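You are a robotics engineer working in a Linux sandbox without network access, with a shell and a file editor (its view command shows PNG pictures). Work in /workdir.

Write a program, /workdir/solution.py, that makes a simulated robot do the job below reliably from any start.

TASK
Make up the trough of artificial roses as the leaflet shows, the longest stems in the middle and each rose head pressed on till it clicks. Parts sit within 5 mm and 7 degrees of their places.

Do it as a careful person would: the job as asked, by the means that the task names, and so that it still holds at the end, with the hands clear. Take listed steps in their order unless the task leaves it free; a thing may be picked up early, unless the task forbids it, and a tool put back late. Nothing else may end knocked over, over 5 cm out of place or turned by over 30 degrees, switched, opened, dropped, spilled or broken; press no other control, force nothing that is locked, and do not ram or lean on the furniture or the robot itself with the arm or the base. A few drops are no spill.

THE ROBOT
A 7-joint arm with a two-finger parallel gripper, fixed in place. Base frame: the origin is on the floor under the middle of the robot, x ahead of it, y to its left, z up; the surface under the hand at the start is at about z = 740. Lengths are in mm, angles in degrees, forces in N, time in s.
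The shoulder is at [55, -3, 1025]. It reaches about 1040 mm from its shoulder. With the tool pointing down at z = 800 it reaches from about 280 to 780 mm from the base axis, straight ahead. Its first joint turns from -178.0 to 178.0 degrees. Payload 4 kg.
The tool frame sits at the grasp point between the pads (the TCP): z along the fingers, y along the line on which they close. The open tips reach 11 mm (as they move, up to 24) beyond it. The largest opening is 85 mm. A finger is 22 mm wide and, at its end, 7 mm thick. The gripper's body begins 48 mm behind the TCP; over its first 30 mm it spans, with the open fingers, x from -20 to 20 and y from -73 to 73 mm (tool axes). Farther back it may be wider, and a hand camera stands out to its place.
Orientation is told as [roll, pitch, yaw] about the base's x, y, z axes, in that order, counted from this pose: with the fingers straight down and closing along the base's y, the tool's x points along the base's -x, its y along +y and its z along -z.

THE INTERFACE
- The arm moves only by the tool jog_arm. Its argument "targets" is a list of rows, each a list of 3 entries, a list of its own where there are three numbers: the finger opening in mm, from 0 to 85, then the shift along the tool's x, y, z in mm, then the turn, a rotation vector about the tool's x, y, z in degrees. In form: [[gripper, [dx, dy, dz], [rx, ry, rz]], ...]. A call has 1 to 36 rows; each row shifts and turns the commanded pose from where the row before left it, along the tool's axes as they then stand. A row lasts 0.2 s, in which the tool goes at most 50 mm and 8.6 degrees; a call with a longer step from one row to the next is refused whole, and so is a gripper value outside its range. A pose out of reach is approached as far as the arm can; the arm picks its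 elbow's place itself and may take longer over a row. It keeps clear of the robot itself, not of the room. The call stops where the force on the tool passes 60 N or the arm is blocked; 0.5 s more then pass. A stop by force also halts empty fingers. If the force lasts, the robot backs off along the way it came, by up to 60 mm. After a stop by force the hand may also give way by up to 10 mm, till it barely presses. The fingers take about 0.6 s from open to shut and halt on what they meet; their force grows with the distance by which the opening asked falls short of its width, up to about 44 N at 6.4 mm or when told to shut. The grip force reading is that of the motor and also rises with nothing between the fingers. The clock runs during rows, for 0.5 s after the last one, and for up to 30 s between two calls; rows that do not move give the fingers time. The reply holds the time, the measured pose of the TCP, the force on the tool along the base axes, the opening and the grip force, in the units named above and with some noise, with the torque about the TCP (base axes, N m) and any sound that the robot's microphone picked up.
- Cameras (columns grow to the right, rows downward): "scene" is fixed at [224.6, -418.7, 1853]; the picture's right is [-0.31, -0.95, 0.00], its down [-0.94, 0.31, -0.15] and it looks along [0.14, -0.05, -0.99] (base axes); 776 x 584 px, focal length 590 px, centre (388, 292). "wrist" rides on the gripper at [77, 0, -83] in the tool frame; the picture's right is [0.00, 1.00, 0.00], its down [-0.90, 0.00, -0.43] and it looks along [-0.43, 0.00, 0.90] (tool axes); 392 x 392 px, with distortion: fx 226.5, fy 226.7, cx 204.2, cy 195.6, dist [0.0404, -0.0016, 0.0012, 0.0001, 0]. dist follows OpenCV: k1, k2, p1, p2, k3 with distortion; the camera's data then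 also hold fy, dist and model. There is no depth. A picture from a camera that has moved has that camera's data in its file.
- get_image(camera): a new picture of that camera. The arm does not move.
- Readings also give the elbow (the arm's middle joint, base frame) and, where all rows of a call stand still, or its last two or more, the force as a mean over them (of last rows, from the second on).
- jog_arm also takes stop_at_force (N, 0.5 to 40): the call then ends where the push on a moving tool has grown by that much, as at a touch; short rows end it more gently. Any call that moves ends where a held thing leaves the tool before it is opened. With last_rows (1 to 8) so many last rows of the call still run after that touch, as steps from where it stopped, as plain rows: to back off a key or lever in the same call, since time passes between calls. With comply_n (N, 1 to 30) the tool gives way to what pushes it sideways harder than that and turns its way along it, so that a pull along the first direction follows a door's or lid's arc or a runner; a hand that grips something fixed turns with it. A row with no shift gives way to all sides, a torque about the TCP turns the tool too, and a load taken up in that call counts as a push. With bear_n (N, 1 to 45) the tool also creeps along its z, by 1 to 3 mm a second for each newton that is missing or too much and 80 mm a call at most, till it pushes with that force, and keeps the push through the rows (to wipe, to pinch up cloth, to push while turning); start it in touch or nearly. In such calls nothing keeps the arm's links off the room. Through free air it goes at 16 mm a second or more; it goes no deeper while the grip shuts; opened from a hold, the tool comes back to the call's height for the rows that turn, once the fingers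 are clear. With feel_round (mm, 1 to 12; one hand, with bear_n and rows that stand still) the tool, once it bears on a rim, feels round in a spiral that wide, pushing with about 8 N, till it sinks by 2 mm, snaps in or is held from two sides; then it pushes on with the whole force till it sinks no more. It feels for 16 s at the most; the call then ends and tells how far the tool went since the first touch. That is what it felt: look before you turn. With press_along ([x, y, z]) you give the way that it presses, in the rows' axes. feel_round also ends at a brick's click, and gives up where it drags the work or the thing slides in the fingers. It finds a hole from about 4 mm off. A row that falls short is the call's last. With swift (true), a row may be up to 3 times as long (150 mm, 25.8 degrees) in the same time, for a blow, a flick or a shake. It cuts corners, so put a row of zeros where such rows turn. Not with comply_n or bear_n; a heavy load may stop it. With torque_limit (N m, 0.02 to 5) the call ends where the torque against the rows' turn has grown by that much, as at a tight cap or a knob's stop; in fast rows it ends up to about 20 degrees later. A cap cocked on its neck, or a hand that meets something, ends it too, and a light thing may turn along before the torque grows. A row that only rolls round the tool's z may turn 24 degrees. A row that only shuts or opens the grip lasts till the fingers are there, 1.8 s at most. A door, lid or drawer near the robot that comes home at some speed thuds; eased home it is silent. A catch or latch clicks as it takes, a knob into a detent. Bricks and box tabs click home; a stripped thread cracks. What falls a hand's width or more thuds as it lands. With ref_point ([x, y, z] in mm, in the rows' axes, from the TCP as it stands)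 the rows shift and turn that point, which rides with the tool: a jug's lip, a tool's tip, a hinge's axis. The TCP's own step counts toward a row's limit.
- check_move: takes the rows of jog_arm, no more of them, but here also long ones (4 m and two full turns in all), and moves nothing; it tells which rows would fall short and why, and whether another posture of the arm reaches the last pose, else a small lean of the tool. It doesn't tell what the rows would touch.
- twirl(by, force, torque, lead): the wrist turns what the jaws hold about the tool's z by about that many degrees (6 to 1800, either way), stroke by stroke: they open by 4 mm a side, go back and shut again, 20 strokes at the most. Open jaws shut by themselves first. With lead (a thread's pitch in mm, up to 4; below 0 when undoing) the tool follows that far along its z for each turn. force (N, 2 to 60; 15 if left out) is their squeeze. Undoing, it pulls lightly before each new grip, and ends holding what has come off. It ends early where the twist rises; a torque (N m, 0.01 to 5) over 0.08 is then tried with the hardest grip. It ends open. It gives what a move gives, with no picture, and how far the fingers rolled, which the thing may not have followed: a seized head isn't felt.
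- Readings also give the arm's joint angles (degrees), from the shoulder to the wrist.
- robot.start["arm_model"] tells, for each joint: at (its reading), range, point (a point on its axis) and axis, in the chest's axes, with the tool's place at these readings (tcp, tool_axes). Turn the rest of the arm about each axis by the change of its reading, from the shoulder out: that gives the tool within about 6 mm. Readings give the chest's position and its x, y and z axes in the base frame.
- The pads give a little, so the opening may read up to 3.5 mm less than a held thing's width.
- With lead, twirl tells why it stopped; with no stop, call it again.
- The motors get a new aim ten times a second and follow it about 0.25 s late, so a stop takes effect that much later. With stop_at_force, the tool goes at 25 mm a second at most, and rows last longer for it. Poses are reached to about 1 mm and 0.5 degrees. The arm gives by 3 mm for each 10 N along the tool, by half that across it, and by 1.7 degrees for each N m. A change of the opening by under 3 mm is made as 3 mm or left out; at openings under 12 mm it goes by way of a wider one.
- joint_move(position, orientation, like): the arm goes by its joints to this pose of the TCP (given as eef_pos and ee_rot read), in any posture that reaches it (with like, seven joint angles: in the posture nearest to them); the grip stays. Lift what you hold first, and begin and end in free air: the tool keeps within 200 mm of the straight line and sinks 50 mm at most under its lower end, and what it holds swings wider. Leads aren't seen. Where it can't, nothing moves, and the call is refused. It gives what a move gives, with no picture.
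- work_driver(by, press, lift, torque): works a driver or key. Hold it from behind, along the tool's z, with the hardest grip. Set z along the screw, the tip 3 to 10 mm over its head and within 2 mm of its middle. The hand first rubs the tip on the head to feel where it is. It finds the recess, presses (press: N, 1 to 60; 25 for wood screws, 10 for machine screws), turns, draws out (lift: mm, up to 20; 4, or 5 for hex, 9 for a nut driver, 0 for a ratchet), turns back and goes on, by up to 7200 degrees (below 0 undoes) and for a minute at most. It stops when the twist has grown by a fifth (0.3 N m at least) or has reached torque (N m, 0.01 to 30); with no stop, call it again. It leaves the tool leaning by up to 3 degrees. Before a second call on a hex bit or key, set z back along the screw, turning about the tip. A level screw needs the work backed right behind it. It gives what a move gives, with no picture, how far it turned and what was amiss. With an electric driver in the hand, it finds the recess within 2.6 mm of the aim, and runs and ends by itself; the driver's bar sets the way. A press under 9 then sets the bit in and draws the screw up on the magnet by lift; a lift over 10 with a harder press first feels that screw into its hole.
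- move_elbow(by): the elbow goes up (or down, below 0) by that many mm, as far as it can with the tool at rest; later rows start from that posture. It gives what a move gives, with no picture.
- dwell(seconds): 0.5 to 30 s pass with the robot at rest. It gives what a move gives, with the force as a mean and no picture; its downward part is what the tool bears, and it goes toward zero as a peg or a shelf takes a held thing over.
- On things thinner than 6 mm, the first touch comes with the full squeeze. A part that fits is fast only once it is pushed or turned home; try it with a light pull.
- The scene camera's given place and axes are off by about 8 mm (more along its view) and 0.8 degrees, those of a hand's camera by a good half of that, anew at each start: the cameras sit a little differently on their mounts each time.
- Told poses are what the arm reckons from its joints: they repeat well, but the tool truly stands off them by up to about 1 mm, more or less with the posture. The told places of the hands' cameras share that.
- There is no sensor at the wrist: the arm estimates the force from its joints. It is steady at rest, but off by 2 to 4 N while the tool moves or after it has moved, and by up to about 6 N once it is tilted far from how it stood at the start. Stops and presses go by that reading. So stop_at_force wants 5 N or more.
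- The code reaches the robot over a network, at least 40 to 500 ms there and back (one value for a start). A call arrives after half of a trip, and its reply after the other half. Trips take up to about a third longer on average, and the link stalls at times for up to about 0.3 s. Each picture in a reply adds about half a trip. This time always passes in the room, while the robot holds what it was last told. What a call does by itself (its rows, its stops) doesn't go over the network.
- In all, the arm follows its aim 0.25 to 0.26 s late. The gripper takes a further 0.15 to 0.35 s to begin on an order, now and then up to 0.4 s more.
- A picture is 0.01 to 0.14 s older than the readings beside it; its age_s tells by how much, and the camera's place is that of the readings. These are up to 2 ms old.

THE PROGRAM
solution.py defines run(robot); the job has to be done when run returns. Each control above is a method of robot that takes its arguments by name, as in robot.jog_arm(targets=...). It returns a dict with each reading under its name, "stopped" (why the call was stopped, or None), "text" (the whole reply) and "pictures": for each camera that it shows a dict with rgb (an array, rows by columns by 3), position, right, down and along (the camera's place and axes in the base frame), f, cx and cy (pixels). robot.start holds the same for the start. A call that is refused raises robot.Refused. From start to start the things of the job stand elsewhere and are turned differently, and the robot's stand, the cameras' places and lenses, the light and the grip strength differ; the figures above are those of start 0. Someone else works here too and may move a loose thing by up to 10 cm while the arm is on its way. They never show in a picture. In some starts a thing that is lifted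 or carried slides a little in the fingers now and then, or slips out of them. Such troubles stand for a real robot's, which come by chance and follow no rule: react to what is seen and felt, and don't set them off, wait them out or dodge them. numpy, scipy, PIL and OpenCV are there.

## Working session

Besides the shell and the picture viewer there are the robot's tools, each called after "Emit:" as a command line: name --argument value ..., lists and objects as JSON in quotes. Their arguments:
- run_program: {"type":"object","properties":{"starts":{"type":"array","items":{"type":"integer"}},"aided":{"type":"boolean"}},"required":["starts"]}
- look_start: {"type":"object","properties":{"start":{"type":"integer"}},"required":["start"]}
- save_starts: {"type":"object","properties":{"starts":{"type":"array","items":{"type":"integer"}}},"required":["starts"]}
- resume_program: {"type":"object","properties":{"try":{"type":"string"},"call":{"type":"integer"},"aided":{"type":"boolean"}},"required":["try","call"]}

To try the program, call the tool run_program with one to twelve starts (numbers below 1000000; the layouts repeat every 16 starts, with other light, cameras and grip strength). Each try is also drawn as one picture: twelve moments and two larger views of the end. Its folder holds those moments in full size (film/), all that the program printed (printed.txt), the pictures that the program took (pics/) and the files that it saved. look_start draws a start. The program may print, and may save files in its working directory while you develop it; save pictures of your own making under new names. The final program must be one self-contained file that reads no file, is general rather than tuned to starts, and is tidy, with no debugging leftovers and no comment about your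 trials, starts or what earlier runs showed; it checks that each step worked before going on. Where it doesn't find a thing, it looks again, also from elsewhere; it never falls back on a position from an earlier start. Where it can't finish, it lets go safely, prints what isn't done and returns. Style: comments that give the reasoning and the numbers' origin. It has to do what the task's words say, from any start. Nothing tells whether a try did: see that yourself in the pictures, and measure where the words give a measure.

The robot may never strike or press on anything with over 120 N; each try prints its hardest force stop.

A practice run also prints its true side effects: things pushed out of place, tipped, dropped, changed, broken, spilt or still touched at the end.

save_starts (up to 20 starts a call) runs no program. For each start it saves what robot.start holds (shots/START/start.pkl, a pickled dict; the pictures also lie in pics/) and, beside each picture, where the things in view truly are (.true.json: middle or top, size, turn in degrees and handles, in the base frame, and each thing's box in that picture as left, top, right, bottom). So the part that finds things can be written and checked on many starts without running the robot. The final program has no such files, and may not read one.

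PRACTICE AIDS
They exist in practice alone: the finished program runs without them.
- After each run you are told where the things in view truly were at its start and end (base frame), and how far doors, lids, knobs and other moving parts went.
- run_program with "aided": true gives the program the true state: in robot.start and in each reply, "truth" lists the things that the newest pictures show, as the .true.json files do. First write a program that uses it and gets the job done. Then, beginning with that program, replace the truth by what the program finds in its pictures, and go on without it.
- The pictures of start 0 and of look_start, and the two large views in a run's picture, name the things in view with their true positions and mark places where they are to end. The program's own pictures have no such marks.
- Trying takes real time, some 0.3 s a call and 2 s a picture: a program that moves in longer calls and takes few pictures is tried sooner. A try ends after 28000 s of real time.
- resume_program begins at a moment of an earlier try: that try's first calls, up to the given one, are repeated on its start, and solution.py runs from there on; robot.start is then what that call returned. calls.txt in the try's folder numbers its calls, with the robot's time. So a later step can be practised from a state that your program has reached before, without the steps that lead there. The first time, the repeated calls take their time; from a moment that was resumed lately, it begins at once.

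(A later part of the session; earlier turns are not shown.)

```bash
cd /workdir; cat dev/parts/50_things.py
```

```text
# ---------------------------------------------------------------------------------------------
# The kit's parts: their measures, and how they are found in pictures
# ---------------------------------------------------------------------------------------------
def grip_at(point, spin, lean, beyond=0.0):
    """The tool's pose in a thing's frame, with the point between the fingers, beyond the TCP.

    The tool leans from the thing's z toward the side spin, and has the camera on that side.
    """
    side, cos, sin = heading(spin), np.cos(np.radians(lean)), np.sin(np.radians(lean))
    R = axes(-cos * UP - sin * side, cos * side - sin * UP)
    return Pose(point - beyond * R[:, 2], R)


class Trough:
    """Its pose is the middle of the rim, with x along it and y away from the robot."""

    LENGTH, WIDTH, HEIGHT, DEPTH = 324, 70, 46, 38
    BAYS = (-77.15, 77.15)                      # the bays' middles; each is 150.3 by 51.7
    GIVE = (20, 20, 10, 0.001, 0.001, 5)        # it stands level
    name = "trough"

    def __init__(self, pose):
        self.pose, self.screens = pose, []

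    def shapes(self):
        return [Box(self.pose.shifted(-self.HEIGHT / 2 * UP), (self.LENGTH, self.WIDTH, self.HEIGHT))]

    def edges(self, view, reach):
        """The rim is lighter in red than what lies beside it, inside and out."""
        outer = edge_points(rectangle(-162, 162, -35, 35, 0), 6)
        bays = [edge_points(rectangle(x - 75.15, x + 75.15, -25.85, 25.85, 0), 6) * [[[1]], [[1]], [[-1]]] for x in self.BAYS]
        outline = np.concatenate([outer] + bays, axis=1)
        points = self.pose(outline[0])
        here, normal = view.normals(points, outline[1] @ self.pose.R.T, outline[2] @ self.pose.R.T)
        # A wall that shows as a narrow strip would blur into the edge above it.
        wall = np.sum((view.project(points - self.DEPTH * UP) - here) * normal, axis=-1)
        keep = (wall < 0.3) | (wall > 5) | (reach > 4)
        # So would the two edges of the divider, 4 thick, into each other from far off.
        keep &= (np.abs(outline[0, :, 0]) > 3) | (view.scale(points) > 1)
        keep &= ~hidden(points, view.pose.p, view.screens + self.screens)
        return [Edges(view, self.pose, view.rgb[..., 0], outline[:, keep], reach, 0.02)]

    def landmarks(self, bay):
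        return self.pose([(self.BAYS[bay] + x, y, 0) for x in (-80, 0, 80) for y in (-30, 30)])

    def way_in(self, bay, end):
        """Poses that take a block into a bay, which leaves it under 1 mm of play, and down to the pose end.

        Tilted, it dips its lower corner in 3 mm clear of the walls, and draws that into the bay's
        corner by the divider. The trough is loose and gives way, which takes up 2 mm of error.
        """
        out = np.sign(self.BAYS[bay])
        rest = self.pose.inverse() @ end
        corner = rest.p - Block.SIZE / 2 * (out, 1, 1)
        stages = [(3, 3, 6, 1), (3, 3, -3, 1), (-1.2, -1.5, -3, 1), (-1.2, -1.5, -3.5, 0), (-0.8, -1, corner[2], 0)]
        return [self.pose @ Pose((corner[0] + out * x, corner[1] + y, z)).nudged((0, 0, 0, 6 * tilt, -2.5 * out * tilt, 0))
                @ rest.shifted(-corner) for x, y, z, tilt in stages]

    def refine(self, views):
        return fit(self, views, (9, 6, 4, 3, 2), (10, 10, 0.3, 0.001, 0.001, 3))

    @classmethod
    def find(cls, view, rim):
        """The trough if the picture shows all of it, and the middle of what clay colour it shows."""
        count, labels, stats, _ = cv2.connectedComponentsWithStats(np.uint8(view.mask("clay")))
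        glimpse = None
        for k in sorted(range(1, count), key=lambda k: -stats[k, cv2.CC_STAT_AREA])[:5]:
            points = view.on_level(np.argwhere(labels == k)[:, ::-1], rim - cls.HEIGHT / 4)
            if len(points) < 150 or norm(level(np.median(points, axis=0))) > 1000:
                continue
            middle, sides, yaw = cv2.minAreaRect(np.float32(points[:, :2]))
            if abs(max(sides) - cls.LENGTH) < 35 and -15 < min(sides) - cls.WIDTH < 45:
                x = heading(yaw + 90 * (sides[1] > sides[0]))
                return cls(Pose((*middle, rim), axes(UP, x * np.sign(np.cross(x, (*middle, 0))[2])))), None
            if glimpse is None and min(sides) < 2 * cls.WIDTH:
                glimpse = np.array([*middle, rim])
        return None, glimpse


def find_board(views, ground):
    """The kit's board, 660 by 340 by 9: a dark rectangle on the light table, near the pose ground."""
    cells = ground(grid(np.arange(-600, 600, 4), np.arange(-400, 400, 4), [9]))[:, :, 0]
    looks = [view.at(np.where(view.unmasked() & ~grown(view.mask("any"), 1), view.rgb[..., 1], np.nan),
                     view.project(cells), np.nan) for view in views]
    light = np.ma.median(np.ma.masked_invalid(looks), axis=0).filled(0.55)
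    _, cell, yaw = best_rectangle(np.clip(0.55 - light, -0.15, 0.15), (165, 85), 3, np.arange(-30, 31, 1.0))
    return Box(Pose(cells[cell] - 4.5 * UP, ground.R @ turn(UP, yaw)), (660, 340, 9))


def find_racks(views, board):
    """The two wooden bars on the board, 28 by 200 by 28, in which the stems come."""
    cells = board.pose(grid(np.arange(-340, 340, 2), np.arange(-180, 180, 2), [4.5 + 28]))[:, :, 0]
    verdicts = Witnesses(views, "wood").verdicts(cells)
    wood, racks = np.where((verdicts < 0).any(axis=0), -1, (verdicts > 0).mean(axis=0)), []
    for _ in range(2):
        _, cell, _ = best_rectangle(wood, (15, 101), 5, [0])
        racks.append(Box(Pose(cells[cell] - 14 * UP, board.pose.R), (30, 202, 28)))
        wood[racks[-1].distance(cells) < 12] = -1
    return racks


class Block:
    """A moss block. Its pose is its middle, with x along it and z out of the face with the holes."""

    SIZE = np.array([149.0, 50.0, 50.0])
    HOLES, HOLE_DEPTH = (-51.0, 0.0, 51.0), 34
    GIVE = (20, 20, 20, 5, 5, 10)
    WIDTH, OPENINGS = 50, (72, 60)              # between the pads, and on the way there
    LOOK = (250, (20, 35))                      # the distance and tilts from which it shows best
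    name = "moss block"

    def __init__(self, pose):
        self.pose, self.screens = pose, []

    def shapes(self):
        return [Box(self.pose, self.SIZE)]

    def balls(self):
        """Balls that cover it, in its own frame."""
        places = grid(np.linspace(-68.5, 68.5, 10), (-19, 0, 19), (-19, 0, 19)).reshape(-1, 3)
        return np.c_[places, np.full(len(places), 6)]

    def edges(self, view, reach):
        """From far off, its outline in the colour mask; from close by, its faces' rims."""
        eye, half, rows = self.pose.local(view.pose.p), self.SIZE / 2, []
        faces = np.vstack([np.eye(3), -np.eye(3)])
        upper, fine = faces[np.argmax(faces @ self.pose.R[2])], reach <= 3
        for near, far in itertools.product(faces, faces):
            along = np.cross(near, far)
            if not along.any() or (eye - half * near) @ near <= 0:
                continue
            # Between two faces in view only the rim of the lit upper one shows well.
            if (eye - half * far) @ far > 0 and not (fine and np.array_equal(near, upper)):
                continue
            end = half @ np.abs(along) - 3
            points = half * (near + far) + np.linspace(-end, end, int(end / 2.5))[:, None] * along
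            # A face that shows as a narrow strip would blur its two edges together.
            here, normal = view.normals(self.pose(points), self.pose.R @ along, self.pose.R @ far)
            side, face = (np.sum((view.project(self.pose(points - 2 * half * way)) - here) * normal, axis=-1)
                          for way in (near, far))
            crisp = ((side < 0.3) | (side > 5) | (view.scale(self.pose(points)) > 2)) & (face < -5)
            rows += [[point, along, far] for point in points[crisp | (not fine)]]
        outline = np.moveaxis(np.reshape(rows, (-1, 3, 3)), 1, 0)
        outline = outline[:, ~hidden(self.pose(outline[0]), view.pose.p, view.screens + self.screens)]
        image = view.greenness.clip(0) if fine else np.float32(view.mask("moss"))
        return [Edges(view, self.pose, image, outline, reach, 0.006)]

    def landmarks(self):
        return self.pose([(x, 0, 25) for x in self.HOLES])

    def corners(self):
        return self.pose(rectangle(-74, 74, -25, 25, 25))

    tips = corners                              # what has to show well while it is held

    def refine(self, views):
        return fit(self, views, (8, 6, 4, 3, 3, 2), self.GIVE)

    def grips(self):
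        """Grips and their costs. The tips reach 17 down its sides; in a bay it stands 12 proud."""
        return [(grip_at((x, 0, 29), spin, lean), 0.5 * abs(x) + 1.5 * abs(lean))
                for x in (0, -15, 15, -30, 30, -50, 50) for spin in (0, 180) for lean in (0, -10, 10, -20, 20, -30)]

    def face_holes(self, views):
        """Turns its frame about x so that z leaves the face that shows the three dark holes."""
        ring = np.array([11 * heading(a) for a in range(0, 360, 45)])
        mouths = np.array([(x, 0, 25) for x in self.HOLES])
        scores = []
        for quarter in range(4):
            pose, dark = self.pose.nudged((0, 0, 0, 90 * quarter, 0, 0)), []
            for view in views:
                if angle(view.pose.p - pose(mouths[1]), pose.z) < 62:
                    inside, beside = view.project(pose(mouths)), view.project(pose(mouths[:, None] + ring))
                    ratio = view.sample(view.rgb[..., 1], inside) / np.median(view.sample(view.rgb[..., 1], beside), axis=1)
                    dark += list(1 - ratio[view.shows(inside)])
            # A face that no picture shows has them if no other does, most likely the lowest.
            scores.append(np.median(dark) if len(dark) > 1 else 0.12 - 0.02 * pose.z[2])
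        self.pose = self.pose.nudged((0, 0, 0, 90 * np.argmax(scores), 0, 0))

    @classmethod
    def find(cls, views, ground, known):
        """The blocks near the pose ground that lie outside the known shapes."""
        cells = ground(grid(np.arange(-640, 640, 4), np.arange(-400, 500, 4), [45]))[:, :, 0]
        moss, blocks = Witnesses(views, "moss").presence(cells) > 0, []
        for _ in range(4):
            for shape in known + [block.shapes()[0] for block in blocks]:
                moss &= shape.distance(cells) > 5
            score, cell, yaw = best_rectangle(moss, cls.SIZE[:2] / 4, 3, range(0, 180, 5))
            if score < 0.35:
                break
            block = cls(Pose(cells[cell] - 15 * UP, ground.R @ turn(UP, yaw)))
            block.screens = known
            moss &= block.shapes()[0].distance(cells) > 8
            fit(block, views, (12, 10, 8, 6, 4, 3), cls.GIVE)
            block.face_holes(views)
            if fit(block, views, (3, 3, 2), cls.GIVE) > 0.4 and all(norm(block.pose.p - other.pose.p) > 40 for other in blocks):
                blocks.append(block)
        return blocks


class Stem:
    """Its pose is its foot, with z along it and x toward one of the three leaves."""

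    NAMES = {125: "short stem", 155: "medium stem", 185: "long stem"}
    RADIUS, PIN = 3.5, 10                       # the pin on top is 10 long and 4.4 thick
    WIDTH, OPENINGS = 7, (34, 22)
    LOOK = (270, (35, 48, 60))

    def __init__(self, pose, length):
        self.pose, self.length, self.screens = pose, length, []
        self.name = self.NAMES[length]

    @property
    def top(self):
        return self.pose((0, 0, self.length))

    @staticmethod
    def rib(radius, spin):
        """A point on a leaf's middle rib: they leave the shaft 52 above the foot and end 23 out."""
        return radius * heading(spin) + (50 + 1.52 * radius) * UP

    def shapes(self):
        leaves = [Rod(self.pose(self.rib(8, a)), self.pose(self.rib(19, a)), 7) for a in (0, 120, 240)]
        return [Rod(self.pose((0, 0, self.RADIUS)), self.top - 2 * self.pose.z, self.RADIUS)] + leaves

    def balls(self):
        shaft = [(0, 0, z, self.RADIUS) for z in np.arange(self.RADIUS, self.length - 2, 7)]
        return np.array(shaft + [(*self.rib(r, a), 7) for r in (8, 13, 18) for a in (0, 120, 240)])

    def edges(self, view, reach):
        """Both sides of the bare shaft, and its two ends, where no other green lies behind them."""
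        sight = unit(self.pose.local(view.pose.p) - self.length / 2 * UP)
        side = unit(np.cross(sight, UP))
        ahead = np.cross(side, sight)
        heights = np.r_[np.arange(5, 49, 4), np.arange(90, self.length - self.PIN - 1, 4)]
        rows = [[z * UP + s * self.RADIUS * side, UP, s * side] for z in heights for s in (-1, 1)]
        rows += [[2.7 * (UP - ahead), side, -ahead], [(self.length - 2.4) * UP + 2 * ahead, side, ahead]] * 3
        outline = np.moveaxis(np.array(rows), 1, 0)
        points = self.pose(outline[0])
        here, normal = view.normals(points, outline[1] @ self.pose.R.T, outline[2] @ self.pose.R.T)
        bare = ~view.at(view.mask("green"), here + (reach + 2) * normal, True)
        bare &= ~hidden(points, view.pose.p, view.screens + self.screens + self.shapes()[1:])
        return [Edges(view, self.pose, view.greenness, outline[:, bare], reach, 0.006)]

    @classmethod
    def along(cls, witnesses, line, hole_floor):
        """The stem that best explains the pictures along the z of the pose line, and its score in mm.

        The shaft counts by its length where it is seen, and against where it is not. The leaves
        tell which end is the foot. An upright stem has its foot hidden, at hole_floor(place).
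        """
        heights, spins = np.arange(-240, 241, 2.0), np.arange(0, 120, 8)
        blade = np.array([cls.rib(r, 0) + w * half * EY for r, half in ((6, 6), (10, 9), (14, 9), (18, 6), (22, 1))
                          for w in (-1, 0, 1)])
        blades = np.array([np.vstack([blade @ turn(UP, spin + a).T for a in (0, 120, 240)]) for spin in spins])
        places = line(heights[:, None] * UP)
        shaft = np.r_[0, np.cumsum(2 * witnesses.presence(places) - 0.2)]
        guesses = []
        for way, length in itertools.product((1, -1), cls.NAMES):
            scores = way * (shaft[np.clip(np.arange(len(heights)) + way * (length // 2), 0, len(heights))] - shaft[:-1])
            if abs(line.z[2]) > 0.9:
                scores -= 500 * ((way * line.z[2] < 0) | (np.abs(places[:, 2] - hole_floor(line.p)) > 2))
            guesses += [(scores[k], line.nudged((0, 0, heights[k], 90 - 90 * way, 0, 0)), length)
                        for k in np.argsort(-scores)[:12]]
        best = (None, -np.inf)
        for score, pose, length in guesses:
            if score > max(guess[0] for guess in guesses) - 40:
                leaves = 80 * witnesses.support(pose(blades)).mean(axis=1) - 40
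                if score + leaves.max() > best[1]:
                    best = (cls(pose @ Pose(R=turn(UP, spins[leaves.argmax()])), length), score + leaves.max())
        if abs(line.z[2]) > 0.9:
            best[0].pose.p[2] = hole_floor(line.p)
        return best

    def landmarks(self):
        return self.pose([(0, 0, z) for z in (40, 100, self.length - 5)])

    def tips(self):
        return self.pose([(x, y, 0) for x, y in ((-6, 0), (6, 0), (0, -6), (0, 6))])

    def grips(self):
        """Grips on the bare shaft over the leaves, and their costs."""
        if self.pose.z[2] > 0.9:
            # A slight lean lets the camera see the foot past the leaves.
            return [(grip_at((0, 0, self.length - 14), spin, lean), abs(lean - 15))
                    for spin in range(0, 360, 15) for lean in (0, 15, 30)]
        # A lying stem is met halfway: the tool leans as much now as it will when the stem stands.
        upper = np.degrees(np.arctan2(*self.pose.R[2, 1::-1]))
        return [(grip_at((0, 0, height), upper + roll, lean, finger_tip(self.WIDTH) - depth),
                 0.6 * abs(lean - 45) + 0.5 * abs(roll) + 4 * (13 - depth))
                for height in np.arange(self.length - 18, 95, -11) for roll in (0, -14, 14, -28, 28)
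                for lean in (32, 45, 58, 70) for depth in (13, 9, 5)]

    def refine(self, views, reaches=(4, 3, 2, 2)):
        """Fits it to the pictures; an upright one keeps its height, which its hole gives."""
        return fit(self, views, reaches, (8, 8, 0.3 if self.pose.z[2] > 0.9 else 8, 6, 6, 0.001))

    @staticmethod
    def traces(witnesses, table, solids):
        """Points outside the solids at which the pictures agree on a stem's green."""
        points = []
        for view in witnesses.views:
            rays = view.rays(np.argwhere(view.mask("stem"))[::2, ::-1])
            tried = (view.pose.p + rays[:, None] * np.arange(90, 750, 2.5)[:, None]).reshape(-1, 3)
            tried = tried[(tried[:, 2] > table - 5) & (tried[:, 2] < table + 240)]
            points.append(tried[witnesses.presence(tried) > 0])
        points = 2.0 * np.unique(np.rint(np.vstack(points) / 2), axis=0)
        return points[distance(solids, points) > 5]

    @classmethod
    def find(cls, views, table, hole_floor, solids, known, rng):
        """The stems other than the known ones, and green points left over; solids are the other things."""
        witnesses = Witnesses(views, "stem")
        points = cls.traces(witnesses, table, solids)
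        stems, misses = list(known), 0
        while misses < 5:
            for stem in stems:
                witnesses.explain(stem.pose(stem.balls()[:, :3]), 1.3 * stem.balls()[:, 3])
            points = points[witnesses.presence(points, 3) > 0]
            if len(points) < 20:
                break
            line = first = longest_line(points, rng)
            for reaches in ((5, 4, 3), (3, 2)):
                stem, score = cls.along(witnesses, line, hole_floor)
                stem.screens = solids + shapes_of(stems)
                agreed = stem.refine(views, reaches)
                line = stem.pose.nudged((0, 0, stem.length / 2, 0, 0, 0))
            if score > 0.45 * stem.length and agreed > 0.55:
                stems.append(stem)
            else:
                misses += 1
                points = points[Rod(first((0, 0, -90)), first((0, 0, 90)), 3).distance(points) > 0]
        return stems[len(known):], points


def longest_line(points, rng):
    """A pose whose z runs through the points for as long as can be, with its origin amid them."""
    best = (0, Pose(points[0]))
    sample = points[rng.permutation(len(points))[:2500]]
    for a in sample[rng.integers(len(sample), size=60)]:
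        near = sample[norm(sample - a) < 190] - a
        ends = near[norm(near) > 45]
        if len(ends) == 0:
            continue
        ways = unit(ends[rng.integers(len(ends), size=40)])
        along = ways @ near.T
        on_line = np.sum(near ** 2, axis=1) - along ** 2 < 3 ** 2
        filled = np.zeros((len(ways), 80), bool)
        filled[np.nonzero(on_line)[0], np.int32(along[on_line] / 5 + 40)] = True
        # The best unbroken stretch: a gap takes twice its length off.
        total = np.cumsum(np.where(filled, 1, -2), axis=1)
        stretch = (total - np.minimum.accumulate(total, axis=1)).max(axis=1)
        k = stretch.argmax()
        if stretch[k] > best[0]:
            best = (stretch[k], Pose(a + np.median(along[k, on_line[k]]) * ways[k], axes(ways[k], UP)))
    return best[1]


class Head:
    """A rose head. Its pose is the mouth of its socket, with z toward the bloom."""

    HEIGHT, WIDTH, OPENINGS = 44, 44, (62, 54)
    LOOK = (230, (56, 64))
    SOCKET = 11                                 # how much of a stem it takes in
    PEG = 16                                    # how high over the board it comes, on a peg 14 thick

    def __init__(self, pose, colour):
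        self.pose, self.colour, self.screens = pose, colour, []
        self.name, self.on_peg = f"{colour} rose head", True

    def shapes(self):
        return [Drum(self.pose, 15, self.HEIGHT, self.WIDTH / 2 + 0.5), Drum(self.pose, 0, 15, 7)]

    def balls(self):
        bloom = [(*(14 * heading(a) + z * UP), 8.5) for a in range(0, 360, 30) for z in (24, 36)]
        return np.array(bloom + [(0, 0, 6, 6.5), (0, 0, 16, 9), (0, 0, 35, 9)])

    def edges(self, view, reach):
        """The outline of the green calyx and of the peg under it: both have less blue than the board."""
        sight = unit(self.pose.local(view.pose.p))
        side = unit(np.cross(sight, UP))
        # The bloom hides what lies above the line that grazes it, 21 out and 24 up.
        highest = min(10, 22 - 21 * sight[2] / max(norm(level(sight)), 0.01))
        rows = [[z * UP + s * (7 if z < 0 else 6 + 0.06 * z) * side, UP, s * side]
                for z in np.arange(-14 if self.on_peg else 1, highest, 2) for s in (-1, 1) if z != 0]
        if not self.on_peg:
            rim = [turn(UP, a) @ unit(level(sight)) * np.sign(sight[2]) for a in range(-45, 46, 15)]
            rows += [[6 * out, np.cross(UP, out), out - UP] for out in rim]
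        outline = np.moveaxis(np.reshape(rows, (-1, 3, 3)), 1, 0)
        points = self.pose(outline[0])
        here, normal = view.normals(points, outline[1] @ self.pose.R.T, outline[2] @ self.pose.R.T)
        bare = ~view.at(view.mask("any"), here + (reach + 3) * normal, True)
        bare &= ~hidden(points, view.pose.p, view.screens + self.screens)
        return [Edges(view, self.pose, view.rgb[..., 1] - view.rgb[..., 2], outline[:, bare], reach, 0.006)]

    def landmarks(self):
        return self.pose([(0, 0, z) for z in (-12, -4, 4)])

    def tips(self):
        return self.pose([(x, y, 0) for x, y in ((-9, 0), (9, 0), (0, -9), (0, 9))])

    def refine(self, views):
        return fit(self, views, (8, 6, 4, 3, 2), (8, 8, 0.001, 0.001, 0.001, 0.001))

    def grips(self):
        """Grips and their costs. The lean lets the camera see the calyx under the bloom."""
        return [(grip_at((0, 0, 32), spin, lean, 5), abs(lean - 25)) for spin in range(0, 360, 15) for lean in (18, 25)]

    @classmethod
    def find(cls, points, colours, board_top):
        """Heads among relief points that nothing else explains: lumps of their size that stand alone."""
        heads, left = [], np.ones(len(points), bool)
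        cells = np.unique(np.rint(points / 4), axis=0, return_index=True)[1]
        while left[cells].any():
            spots = points[cells[left[cells]]]
            crowd = cKDTree(spots).query_ball_point(spots, 26, return_length=True)
            if crowd.max() < 45:
                break
            middle = spots[crowd.argmax()]
            for _ in range(4):
                lump = spots[norm(spots - middle) < 34]
                middle = np.r_[cv2.minEnclosingCircle(np.float32(lump[:, :2]))[0], np.median(lump[:, 2])]
            apart = norm(level(points - middle))
            inside = (apart < 20) & (np.abs(points[:, 2] - middle[2]) < 25)
            left &= (apart > 34) & (norm(points - spots[crowd.argmax()]) > 5)
            if inside.sum() > 20 and np.count_nonzero(np.abs(apart[cells] - 40) < 6) < 0.25 * len(lump):
                colour = next((c for c in ("pink", "yellow") if np.mean(colours[inside] == c) > 0.3), "white")
                heads.append(cls(Pose((*middle[:2], board_top + cls.PEG)), colour))
        return heads
```

```bash
cd /workdir; cat dev/parts/55_scene.py
```

```text
# ---------------------------------------------------------------------------------------------
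# What stands where
# ---------------------------------------------------------------------------------------------
TABLE = 740.0                                   # the first guess; the trough's rim then tells
# The leaflet's picture, along the trough: the stem in each hole, and the head on that stem.
STEMS = ("short stem", "medium stem", "long stem", "long stem", "medium stem", "short stem")
HEADS = tuple(f"{colour} rose head" for colour in ("yellow", "pink", "white", "white", "pink", "yellow"))
KIT = (Block.name,) * 2 + STEMS + HEADS


class Scene:
    """The model of the table, and the looks that keep it true."""

    def __init__(self, arm, eye):
        self.arm, self.eye = arm, eye
        self.table, self.trough, self.known = TABLE, None, False
        self.fixed, self.clutter, self.berth = [], [], []
        self.loose = []                         # parts that still lie about
        self.blocks, self.stems, self.heads = {}, {}, {}    # parts in their places, by bay or hole

    @property
    def placed(self):
        return [*self.blocks.values(), *self.stems.values(), *self.heads.values()]

    def shapes(self, *without):
        things = [thing for thing in [self.trough] + self.loose + self.placed if thing not in without]
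        return self.fixed + self.clutter + shapes_of(things)

    def roomy(self):
        """The shapes for long moves: these also stay above all low things, seen or not."""
        return self.shapes() + self.berth + [Slab(self.floor)]

    @property
    def floor(self):
        return self.table + 60

    def missing(self, kind):
        """The names of the kit's parts of a kind that are neither loose nor placed."""
        names = [name for name in KIT if kind in name]
        for thing in self.loose + self.placed:
            if thing.name in names:
                names.remove(thing.name)
        return names

    def hole(self, number):
        """The bottom of a hole in the moss, counted along the trough."""
        return self.trough.pose((Trough.BAYS[number // 3] + Block.HOLES[number % 3], 0, 50 - Trough.DEPTH - Block.HOLE_DEPTH))

    def hole_floor(self, place):
        """The height of a standing stem's foot: in the moss, or else in a rack."""
        return self.table + (33 if np.all(np.abs(self.trough.pose.local(place)[:2]) < (162, 35)) else 13)

    # ---- single things
    def measure(self, thing, views, screens=(), least=0.5):
        """Fits a thing to the pictures. What stands in the trough moves with it."""
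        before, thing.screens = thing.pose, self.shapes(thing) + list(screens)
        agreed = thing.refine(views)
        if agreed < least:
            thing.pose = before
            raise Setback(f"the {thing.name} is not where it was")
        if thing is self.trough:
            self._carry_along(before)
        return agreed

    def confirm(self, thing, views):
        """Checks that the pictures show a thing within a millimetre or two of its pose."""
        trial = copy.copy(thing)
        trial.screens = self.shapes(thing)
        agreed = fit(trial, views, (3, 3, 2), (1, 1, 1, 0.5, 0.5, 0.5))
        return agreed

    def _carry_along(self, before):
        for thing in self.placed:
            thing.pose = self.trough.pose @ before.inverse() @ thing.pose

    def inspect(self, thing, count=2):
        """Measures a thing from close by, and gives the pictures."""
        wishes = dict(screens=self.shapes(thing), axis=None if isinstance(thing, Block) else thing.pose.z)
        views = self.eye.around(count, thing.landmarks(), *thing.LOOK, self.roomy(), **wishes)
        self.measure(thing, views)
        return views

    # ---- the whole table
    def withdraw(self):
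        """Takes the hand up and back, clear of everything."""
        arm = self.arm
        out = unit(level(arm.aim.p - arm.shoulder))
        for radius, height in itertools.product((480, 420, 540), (370, 410)):
            p = level(arm.shoulder) + radius * out + (self.table + height) * UP
            goal = Pose(p, arm.with_roll(p, -UP, np.clip(arm.roll(arm.aim.p, arm.aim.R), -140, 140)))
            if arm.travel(goal, self.shapes() + self.berth if self.trough else [Slab(arm.aim.p[2] - 40)], must=False):
                return
        raise Setback("there is no way up")

    def _find_trough(self, high):
        """Looks over the table, ahead first and then farther to either side."""
        out = unit(level((self.trough.pose.p if self.trough else self.arm.aim.p) - self.arm.shoulder))
        for swing in (0, -40, 40, -80, 80, -20, 20, -120, 120):
            way = turn(UP, swing) @ out
            aim = level(self.arm.shoulder) + 580 * way + self.table * UP
            for _ in range(3):
                view = self.eye.look(aim, 520, (10, 20), high, toward=UP - 0.25 * way, roll=0 if swing else None)
                trough, aim = Trough.find(view, self.table + 55)
                if trough:
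                    return trough, view
                if aim is None:
                    break
        raise Setback("the trough is not to be seen")

    def survey(self):
        """Finds everything anew, except the parts that are in their places."""
        self.withdraw()
        high = [Slab(self.table + 300)]         # nothing on the table is taller, the leaflet included
        trough, first = self._find_trough(high)
        ground = Pose(level(trough.pose.p) + self.table * UP, trough.pose.R)
        # Right, middle and left, with the hand turned three ways for the calibration.
        triples = [self.eye.triple(ground((u, v, 0)), 500, (12, 22), high, toward=ground.R @ (0, -0.3, 1), roll=roll)
                   for u, v, roll in ((240, 90, 90), (0, 40, 0), (-240, 20, -90))]
        views = [first] + sum(triples, [])
        if self.trough is None:
            if self.eye.calibrate(views, trough) < 0.6:
                raise Setback("the camera could not be calibrated")
            self.trough, self.table = trough, trough.pose.p[2] - 55
        else:
            before, self.trough.pose = self.trough.pose, trough.pose
            self._carry_along(before)
            self.loose = []
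            self.measure(self.trough, views)
        ground = Pose(level(self.trough.pose.p) + self.table * UP, self.trough.pose.R)
        views = [first] + [triple[0] for triple in triples]
        board = find_board(views, ground)
        points, colours = map(np.concatenate, zip(*map(relief, triples)))
        self.fixed = [Slab(self.table), board]
        self._find_clutter(points[colours != "green"], board)
        low = [Slab(self.table + 205)] + self.berth + shapes_of(self.placed)
        self._find_blocks(views, ground, low)
        views += self._find_stems(views, ground, low)
        self.fixed += find_racks(views, board)
        self._find_heads(points, colours, ground, low)
        if self.missing(""):
            raise Setback(f"the pictures lack: {', '.join(self.missing(''))}")
        self.known = True

    def _find_clutter(self, points, board):
        """Whatever stands up beside the board; the parts on it are known more exactly."""
        points = points[(points[:, 2] > self.table + 15) & (points[:, 2] < self.table + 300)]
        points = points[board.distance(level(points) + board.pose.p[2] * UP) > 12]
        points = 6.0 * np.unique(np.rint(points / 6), axis=0)
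        # A surface gives a point some 20 neighbours; mismatches along a straight edge give few.
        core = points[cKDTree(points).query_ball_point(points, 16, return_length=True) > 12]
        points = points[Cloud(core, 14).distance(points) < 0]

        def columns(tops):
            return np.vstack([level(tops[tops[:, 2] > z]) + z * UP for z in np.arange(self.table, self.table + 300, 8)])

        # The pictures don't show all of a tall thing, so long moves take it for 300 high.
        tall = level(points[points[:, 2] > self.table + 120]) + (self.table + 300) * UP
        self.clutter = [Cloud(np.vstack([points, columns(points)]), 4)]
        self.berth = [Cloud(columns(np.vstack([points, tall])), 20)]

    def _find_blocks(self, views, ground, low):
        views, known = list(views), shapes_of([self.trough] + self.placed)
        for u in (-150, 150, 0, None):
            if not self.missing("block"):
                return
            self.loose = Block.find(views, ground, known)
            if self.missing("block") and u is not None:
                views.append(self.eye.look(ground((u, 0, 0)), 450, (15, 30), low, views))

    def _find_stems(self, overview, ground, low):
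        """Stems are thin, so they get pictures from closer by and from the side; gives those."""
        others, views = list(self.loose), []
        solids, known = shapes_of([self.trough, *others, *self.blocks.values()]), list(self.stems.values())
        traces = Stem.traces(Witnesses(overview, "stem"), self.table, solids + shapes_of(self.placed))
        for count in (4, 2, 2, 2):
            if not self.missing("stem"):
                break
            traces = traces[distance(self.berth, traces) > 10]      # the leaflet has green in it, too
            aim = crowd_middle(traces, 230) if len(traces) > 20 else ground.p
            views = self.eye.around(count, aim, 380, (30, 42), low, views)
            found, traces = Stem.find(overview[2:] + views, self.table, self.hole_floor, solids, known, self.arm.rng)
            self.loose = others + found
        return views

    def _find_heads(self, points, colours, ground, low):
        """The overview tells roughly where the heads are; closer pictures show each of them."""
        others, known, found = list(self.loose), self.shapes()[2:], []

        def lumps(points, colours):
            keep = (np.abs(points[:, 2] - self.table - 75) < 50) & (colours != "green") & (norm(points - ground.p) < 700)
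            keep[keep] = distance(known, points[keep]) > 14
            return Head.find(points[keep], colours[keep], self.table + 9)

        rough = [head.pose.p for head in lumps(points, colours)] or [ground.p]
        for roll in (90, 0, -90):
            if not self.missing("head"):
                break
            for head in lumps(*relief(self.eye.triple(crowd_middle(rough, 200), 340, (0, 12), low, roll=roll))):
                if all(norm(head.pose.p - other.pose.p) > 35 for other in found):
                    found.append(head)
            self.loose = others + found
```

```bash
cd /workdir; cat dev/parts/60_job.py; cat dev/debug.py
```

```text
# ---------------------------------------------------------------------------------------------
# Taking, carrying and letting go
# ---------------------------------------------------------------------------------------------
RISE = 50                                       # grips are reached from this far above


def way_up(R):
    """The steepest direction that stays between the pads."""
    return unit(UP - R[..., 2:, 1] * R[..., 1])


class Hand:
    def __init__(self, arm, eye, scene):
        self.arm, self.eye, self.scene = arm, eye, scene
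        self.held = None
        self.in_hand = None                     # the held thing's pose in the tool frame
        self.origin = None                      # where it was before

    def _rate(self, tools, shapes, opening, width):
        """Costs of tool poses at which the fingers work between opening and width; inf if ruled out."""
        arm, p, R = self.arm, np.array([tool.p for tool in tools]), np.array([tool.R for tool in tools])
        up = way_up(R)
        ease = np.minimum(arm.ease(p, R), arm.ease(p + RISE * up, R))
        room = np.where(ease > 0, np.inf, -1)
        for height, gap in ((0, width), (0, opening), (12, opening), (28, opening), (RISE, opening)):
            left = room > 1.5
            if left.any():
                room[left] = np.minimum(room[left], arm.clearance((p + height * up)[left], R[left], shapes, gap))
        return np.where(room > 1.5, 4 * (10 - room).clip(0) + 1.5 * (14 - ease).clip(0), np.inf)

    def choose_end(self, thing, in_hand, ends):
        """The best of the thing's possible end poses for this grip: (cost, pose)."""
        tools = [end @ in_hand.inverse() for end in ends]
        costs = self._rate(tools, self.scene.shapes(thing), thing.WIDTH + 10, thing.WIDTH)
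        return costs.min(), ends[costs.argmin()]

    def choose_grip(self, thing, ends):
        """The best grip that also suits one of the end poses: (cost, grip, slant, opening).

        A slant about the tool's x brings a far block within reach.
        """
        slants = (0, -5, 5, -10, 10, -14, 14) if isinstance(thing, Block) else (0,)
        grips = [(grip, slant, cost + 4 * abs(slant)) for grip, cost in thing.grips() for slant in slants]
        tools = [thing.pose @ grip.nudged((0, 0, 0, slant, 0, 0)) for grip, slant, _ in grips]
        shapes, choices = self.scene.shapes(thing), []
        for narrow, opening in enumerate(thing.OPENINGS):
            costs = self._rate(tools, shapes, opening, thing.WIDTH)
            choices += [(cost + own + 12 * narrow, grip, slant, opening) for cost, (grip, slant, own) in zip(costs, grips)]
        best = (np.inf, None, 0, OPEN)
        for cost, grip, slant, opening in sorted(choices, key=lambda choice: choice[0])[:60]:
            if cost >= best[0]:
                break
            cost += self.choose_end(thing, grip.inverse(), ends)[0]
            if cost < best[0]:
                best = (cost, grip, slant, opening)
        return best

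    def take(self, name, ends):
        """Picks up the handiest loose part of that name, gripped so that it can go to one of the ends."""
        arm, scene = self.arm, self.scene
        things = [thing for thing in scene.loose if thing.name == name]
        if not things:
            raise Setback(f"no {name} is to be seen")
        thing = min(things, key=lambda thing: self.choose_grip(thing, ends)[0])
        views = scene.inspect(thing)
        _, grip, slant, opening = self.choose_grip(thing, ends)
        if grip is None:
            raise Setback(f"the {name} can't be reached")
        slanted = grip.nudged((0, 0, 0, slant, 0, 0))
        tool = thing.pose @ slanted
        up = way_up(tool.R)
        arm.grip(opening)
        arm.travel(tool.shifted(RISE * up), scene.roomy())
        # The arm's error differs by a millimetre between postures, so this picture counts most.
        scene.measure(thing, views + 3 * [self.eye.snap()])
        tool = thing.pose @ slanted
        arm.line(tool.shifted(RISE * up))
        if arm.line(tool, 5, stop_at_force=7):
            arm.line(tool.shifted(RISE * up))
            raise Setback(f"the hand met something on its way to the {name}")
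        arm.grip(0)
        if abs(arm.gap - thing.WIDTH) > 4:
            arm.grip(opening)
            arm.line(tool.shifted(RISE * up))
            raise Setback(f"the fingers did not close on the {name}")
        scene.loose.remove(thing)
        self.held, self.origin = thing, thing.pose
        thing.on_peg = False
        # A block that is gripped aslant may stay so, and then reads wider.
        self._hold((slanted if arm.gap > Block.WIDTH + 1 else grip).inverse())
        self.eye.snap()
        if arm.line(tool.shifted(40 * up), 10):
            raise Setback(f"the {name} did not come up")
        return thing

    def _hold(self, in_hand):
        balls = self.held.balls()
        self.in_hand, self.arm.load = in_hand, np.c_[in_hand(balls[:, :3]), balls[:, 3]]

    def sight(self, target, marks, end):
        """Two pictures of the target's marks from beside the pose end, which also gauge the held thing.

        With the hand turned as it will be there, the arm's own errors are the same, and drop out.
        """
        arm, scene, thing = self.arm, self.scene, self.held
        shapes, screens = scene.roomy(), scene.shapes(target)
        greens = shapes_of(t for t in scene.loose + scene.placed if isinstance(t, (Block, Stem)))
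        ends = [end.shifted(reach * heading(a)) for reach in (55, 80) for a in range(0, 360, 30)]
        costs = []
        for pose in ends:
            thing.pose, tool = pose, pose @ self.in_hand.inverse()
            view, p, R = self.eye.foresee(tool), tool.p[None], tool.R[None]
            unseen = ~view.shows(view.project(marks)) | hidden(marks, view.pose.p, screens + thing.shapes())
            # Green on green gives no edges: follow the lines of sight on beyond the points.
            past = [points + 12 * unit(points - view.pose.p) for points in (marks, thing.tips())]
            muddled = sum(hidden(points, 2 * points - view.pose.p, greens).mean() for points in past)
            free = arm.ease(p, R)[0] > 1 and arm.clearance(p, R, shapes, load=arm.load)[0] > 10
            costs.append(3 * unseen.mean() + 2 * muddled + norm(pose.p - end.p) / 200 if free else np.inf)
        sides = [self.eye.foresee(pose @ self.in_hand.inverse()).pose.p - marks.mean(axis=0) for pose in ends]
        pairs = [(costs[i] + 1.1 * costs[j] - min(angle(level(sides[i]), level(sides[j])), 70) / 35, i, j)
                 for i, j in itertools.permutations(range(len(ends)), 2)]
        cost, *chosen = min(pairs)
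        if cost == np.inf:
            raise Setback(f"there is no room beside the {target.name}")
        views = []
        for k in chosen:
            arm.travel(ends[k] @ self.in_hand.inverse(), shapes)
            views.append(self.eye.snap())
            self.gauge(views[-1])
            views[-1].screens = thing.shapes()
        return views

    def gauge(self, view):
        """Measures how the thing sits: the pads let it slide along them and turn between them."""
        thing = self.held
        thing.pose, thing.screens = view.tool @ self.in_hand, []
        aslant = self.arm.gap > Block.WIDTH + 1
        agreed = fit(thing, [view], (12, 8, 5, 3, 3, 2), (3, 0.5, 3, 2 if aslant else 0.5, 3, 0.5), view.tool)
        self._hold(view.tool.inverse() @ thing.pose)
        return agreed

    def lower(self, path):
        """Takes the held thing through the poses of a path until it bears; gives the height that is left."""
        arm, tools = self.arm, [pose @ self.in_hand.inverse() for pose in path]
        arm.travel(tools[0].shifted(12 * UP), self.scene.shapes())
        arm.line(tools[0])
        arm.settle(tools[0])
        rows = [row for a, b in zip(tools, tools[1:]) for row in a.steps_to(b, 3, 1.2) + [b]]
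        arm.follow(rows, stop_at_force=7)
        return (arm.pose.p - tools[-1].p)[2]

    def back_off(self, height):
        self.arm.line(self.arm.aim.shifted(height * UP), 10)

    def put_back(self):
        """Sets down what is still held, where it came from."""
        if self.held and abs(self.arm.gap - self.held.WIDTH) < 4:
            self.lower([self.origin.shifted(35 * UP), self.origin])
            self.release()
        self.held = self.arm.load = None
        self.arm.grip(OPEN)

    def release(self):
        """Opens and lifts the hand clear; gives the thing."""
        arm, thing = self.arm, self.held
        thing.pose, self.held, arm.load = arm.pose @ self.in_hand, None, None
        arm.grip(thing.WIDTH + 10)
        arm.follow([arm.aim])
        arm.line(arm.aim.shifted(RISE * way_up(arm.aim.R)), 10)
        return thing


# ---------------------------------------------------------------------------------------------
# The job
# ---------------------------------------------------------------------------------------------
def spins(place, z=UP):
    """Poses at a place for a round thing, turned every way."""
    return [Pose(place, axes(z, heading(a))) for a in range(0, 360, 15)]


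class Job:
    def __init__(self, robot):
        self.arm = Arm(robot)
        self.eye = Eye(robot, self.arm)
        self.scene = Scene(self.arm, self.eye)
        self.hand = Hand(self.arm, self.eye, self.scene)

    def seat_block(self, bay):
        scene, hand, trough = self.scene, self.hand, self.scene.trough

        def seats():
            return [trough.pose.nudged((Trough.BAYS[bay], 0, 25 - Trough.DEPTH, 0, 0, flip)) for flip in (0, 180)]

        def ends():
            # The fingers have to stay over the rim, so the block is let go a little over the bay's floor.
            return [seat.shifted(height * UP) for height in (10, 14, 18) for seat in seats()]

        block = hand.take(Block.name, ends())
        for _ in range(3):
            end = hand.choose_end(block, hand.in_hand, ends())[1]
            views = hand.sight(trough, trough.landmarks(bay), end.shifted(65 * UP))
            before = trough.pose
            scene.measure(trough, views)
            end = trough.pose @ before.inverse() @ end
            if hand.lower(trough.way_in(bay, end)) < 3:
                break
            hand.back_off(30)
        else:
            raise Setback("the block does not go into its bay")
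        hand.release()
        block.pose, scene.blocks[bay] = max(seats(), key=lambda seat: seat.x @ end.x), block
        views = self.eye.around(1, block.landmarks(), 230, (35, 45), scene.roomy(), axis=block.pose.x)
        scene.measure(trough, views)
        scene.confirm(block, views)

    def plant_stem(self, hole):
        scene, hand, trough = self.scene, self.hand, self.scene.trough
        stem = hand.take(STEMS[hole], spins(scene.hole(hole)))
        for _ in range(3):
            end = hand.choose_end(stem, hand.in_hand, spins(scene.hole(hole)))[1]
            scene.measure(trough, hand.sight(trough, trough.landmarks(hole // 3), end.shifted(60 * UP)))
            end = Pose(scene.hole(hole), axes(UP, end.x))
            if hand.lower([end.shifted(40 * UP), end]) < 15:
                break
            hand.back_off(30)
        else:
            raise Setback("the stem does not go into its hole")
        hand.release()
        stem.pose, scene.stems[hole] = end, stem
        scene.inspect(stem)

    def press_head(self, hole):
        arm, scene, hand, stem = self.arm, self.scene, self.hand, self.scene.stems[hole]
        head = hand.take(HEADS[hole], spins(stem.top - Head.SOCKET * UP))
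        for _ in range(3):
            end = hand.choose_end(head, hand.in_hand, spins(stem.top - Head.SOCKET * UP))[1]
            views = hand.sight(stem, stem.pose([(0, 0, stem.length - z) for z in (2, 15, 30)]), end.shifted(32 * UP))
            scene.measure(scene.trough, views)
            scene.measure(stem, views)
            end = Pose(stem.top - Head.SOCKET * stem.pose.z, axes(stem.pose.z, end.x))
            arm.sounds = ""
            if 3 < hand.lower([end.shifted(16 * end.z), end.shifted(-4 * end.z)]) < 9:
                break
            hand.back_off(20)
        else:
            raise Setback("the head does not go onto its stem")
        # A stem has 2 degrees of play in its hole. Set plumb, it stays so, and the head is in its place.
        stem.pose = Pose(scene.hole(hole), axes(UP, stem.pose.x))
        end = Pose(stem.top - Head.SOCKET * UP, axes(UP, end.x))
        tool = end @ hand.in_hand.inverse()
        arm.line(Pose(level(tool.p) + (arm.pose.p[2] + 1) * UP, tool.R), 2)
        arm.line(arm.aim.shifted(-15 * UP), 1, stop_at_force=32)
        # The arm gives 0.3 mm for each newton; that much is taken back to unload it.
        tool = Pose(level(tool.p) + (arm.pose.p[2] + 1) * UP, tool.R)
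        arm.line(arm.aim.shifted((1 + 0.3 * arm.force[2] if arm.reply["stopped"] else tool.p[2] - arm.aim.p[2]) * UP), 4)
        arm.settle(tool)
        hand.release()
        head.pose, scene.heads[hole] = end, head

    def steps(self):
        return ([(self.seat_block, bay) for bay in (0, 1)]
                + [(step, hole) for step in (self.plant_stem, self.press_head) for hole in (0, 5, 1, 4, 2, 3)])

    def work(self):
        steps, setbacks = self.steps(), 0
        while steps and setbacks < 4:
            try:
                if not self.scene.known:
                    self.scene.survey()
                step, place = steps[0]
                step(place)
                steps, setbacks = steps[1:], 0
            except Setback as setback:
                print(f"Looking again, as {setback}.")
                setbacks, self.scene.known = setbacks + 1, False
                self.hand.put_back()
        self.scene.withdraw()


def run(robot):
    Job(robot).work()


# ---- development hooks
import pickle, time, traceback, os
LOG = []; NOTES = []; _snap = Eye.snap; _run = run; TRUTH = {}; CALLS = [0]; TRACK = []
def note(*a):
    NOTES.append(f"[{CALLS[0]}|p{len(LOG) - 1}] " + " ".join(str(x) for x in a))
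class Counted:
    def __init__(self, robot):
        self.robot, self.start, self.Refused = robot, robot.start, robot.Refused
    def __getattr__(self, name):
        def call(**kw):
            reply = getattr(self.robot, name)(**kw); CALLS[0] += 1
            TRACK.append((CALLS[0], name, reply.get('truth'), {k: reply.get(k) for k in ('clock', 'eef_pos', 'ee_rot', 'opening', 'force', 'grip_force', 'wrist_torque', 'joint angles')}))
            if name == 'get_image': TRUTH['pic'] = reply
            elif reply['stopped'] or 'heard' in reply['text'] or name not in ('jog_arm', 'move_elbow'):
                note(name, reply['stopped'], np.round(reply['force']), reply['eef_pos'], reply['opening'], [l for l in reply['text'].splitlines() if l.startswith('heard')])
            return reply
        return call
def snap(self):
    view = _snap(self); reply = TRUTH['pic']
    LOG.append(dict(pic=reply["pictures"]["wrist"], reply={k: v for k, v in self.arm.reply.items() if k != 'pictures'},
                    truth=reply.get('truth'), fix=(self.fix.p, self.fix.R), grey=self.grey))
    view.n = len(LOG) - 1
    return view
Eye.snap = snap
def centre_of(th):
    return th.pose((0, 0, th.length / 2 if isinstance(th, Stem) else 22 if isinstance(th, Head) else -23 if isinstance(th, Trough) else 0))
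def versus(th, truth=None):
    T = [t for t in truth or TRUTH.get('pic', {}).get('truth') or [] if th.name.split()[-1] in t['name']]
    if not T: return f"{th.name} {centre_of(th).round(1)} t{angle(th.pose.z, UP):.1f}"
    t = min(T, key=lambda t: norm(centre_of(th) - t['centre']))
    return f"{th.name}{'' if th.name in t['name'] else '!!' + t['name']} err{(centre_of(th) - t['centre']).round(1)} t{angle(th.pose.z, UP):.1f}/{t['tilt']}"
def state(things):
    return [(type(t).__name__, t.pose.p, t.pose.R, getattr(t, 'length', getattr(t, 'colour', None))) for t in things]
FITS = []
_measure = Scene.measure
def measure(self, thing, views, *a, **k):
    before = thing.pose
    FITS.append(dict(views=[v.n for v in views], before=state([thing]), scene=state([self.trough] + self.loose + self.placed)))
    try:
        q = _measure(self, thing, views, *a, **k)
    except Setback:
        note('measure FAILED', len(FITS) - 1, [v.n for v in views], versus(thing)); raise
    FITS[-1]['after'] = state([thing])
    note('measure', len(FITS) - 1, [v.n for v in views], versus(thing), f'q{q:.2f} moved {norm(thing.pose.p - before.p):.1f}')
    return q
Scene.measure = measure
_survey = Scene.survey
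def survey(self):
    try:
        _survey(self)
    finally:
        surveyed(self)
def surveyed(self):
    if not self.clutter: return
    truth = {(t['name'], *t['centre']): t for l in LOG[-25:] for t in l['truth'] or []}
    note('survey table', round(self.table, 1), 'missing', self.missing(''), *['\n    ' + versus(t, list(truth.values())) for t in [self.trough] + self.loose])
    FITS.append(dict(survey=state([self.trough] + self.loose + self.placed), clutter=self.clutter[0].points, fixed=[(b.pose.p, b.pose.R, b.half) for b in self.fixed[1:]]))
Scene.survey = survey
_gauge = Hand.gauge
def gauge(self, view):
    before = self.in_hand
    FITS.append(dict(views=[view.n], in_hand=(before.p, before.R), held=state([self.held]), scene=state([self.scene.trough] + self.scene.loose + self.scene.placed)))
    q = _gauge(self, view)
    d = self.in_hand @ before.inverse()
    note('gauge', len(FITS) - 1, versus(self.held), f'q{q:.2f}', 'tip moved', (self.in_hand.p - before.p).round(1), Pose().turn_to(d).round(1))
    return q
Hand.gauge = gauge
_lower = Hand.lower
def lower(self, end, *a, **k):
    left = _lower(self, end, *a, **k); note('lower left', round(left, 1), 'force', self.arm.force.round(1)); return left
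Hand.lower = lower
_choose = Hand.choose_grip
def choose_grip(self, thing, ends):
    t = time.process_time(); r = _choose(self, thing, ends)
    note('grip', thing.name, np.round(r[0]), r[1] and (r[1].p.round(), round(angle(r[1].z, -UP))), r[2:], f'{time.process_time() - t:.1f}s'); return r
Hand.choose_grip = choose_grip
def checkpoint(name):
    inner = getattr(Job, name)
    def step(self, place):
        sc = self.scene
        note('=====', name, place, 'clock', self.arm.reply['clock'])
        SAVES[CALLS[0]] = dict(step=(name, place), table=sc.table, trough=state([sc.trough]), loose=state(sc.loose), fix=(self.eye.fix.p, self.eye.fix.R), grey=self.eye.grey,
            placed=[{k: state([v])[0] for k, v in d.items()} for d in (sc.blocks, sc.stems, sc.heads)], clutter=sc.clutter[0].points, berth=sc.berth[0].points,
            fixed=[(b.pose.p, b.pose.R, b.half) for b in sc.fixed[1:]], opening=self.arm.opening)
        return inner(self, place)
    step.__name__ = name
    setattr(Job, name, step)
_confirm = Scene.confirm
def confirm(self, thing, views, *a, **k):
    q = _confirm(self, thing, views, *a, **k); note('confirm', [v.n for v in views], versus(thing), q); return q
Scene.confirm = confirm
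_print = print
def print(*a):
    note('PRINT', *a); _print(*a)
def thing_of(s):
    k, p, R, x = s; P = Pose(p, R)
    return Trough(P) if k == 'Trough' else Block(P) if k == 'Block' else Stem(P, x) if k == 'Stem' else Head(P, x)
def resumed(robot):
    name, call = open('/workdir/dev/resume.txt').read().split()
    old = pickle.load(open(f'/workdir/runs/{name}/log.pkl', 'rb')); S = old['saves'][int(call)]
    robot.start = {**old['start'], **robot.start, 'arm_model': old['start']['arm_model']}; CALLS[0] = int(call)
    job = Job(robot); sc = job.scene
    job.eye.fix, job.eye.grey = Pose(*S['fix']), S['grey']; job.arm.mount = NOMINAL_MOUNT @ job.eye.fix; job.arm.opening = S['opening']
    sc.table, sc.trough, sc.loose, sc.known = S['table'], thing_of(S['trough'][0]), [thing_of(x) for x in S['loose']], True
    sc.blocks, sc.stems, sc.heads = [{k: thing_of(v) for k, v in d.items()} for d in S['placed']]
    sc.clutter, sc.berth = [Cloud(S['clutter'], 4)], [Cloud(S['berth'], 20)]
    sc.fixed = [Slab(sc.table)] + [Box(Pose(p, R), 2 * h) for p, R, h in S['fixed']]
    steps = job.steps(); k = [(f.__name__, n) for f, n in steps].index(S['step'])
    job.steps = lambda: steps[k:k + int(os.environ.get('N', 99))]
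    if os.path.exists('/workdir/dev/trial.py'):
        exec(open('/workdir/dev/trial.py').read(), globals() | dict(job=job))
    else:
        job.work()
SAVES = {}
for _n in ('seat_block', 'plant_stem', 'press_head'): checkpoint(_n)
def run(robot):
    t = time.process_time(); w = time.time()
    try:
        robot = Counted(robot)
        resumed(robot) if robot.start['clock'] > 0 else _run(robot)
    except Exception:
        print('CRASH', traceback.format_exc()[-420:])
    pickle.dump(dict(log=LOG, start=robot.start, fits=FITS, saves=SAVES, track=TRACK), open('log.pkl', 'wb'))
    open('notes.txt', 'w').write('\n'.join(NOTES) + '\n')
    print('pics', len(LOG), 'calls', CALLS[0], 'cpu', round(time.process_time() - t), 'wall', round(time.time() - w), 'clock', LOG and LOG[-1]['reply']['clock'])
```

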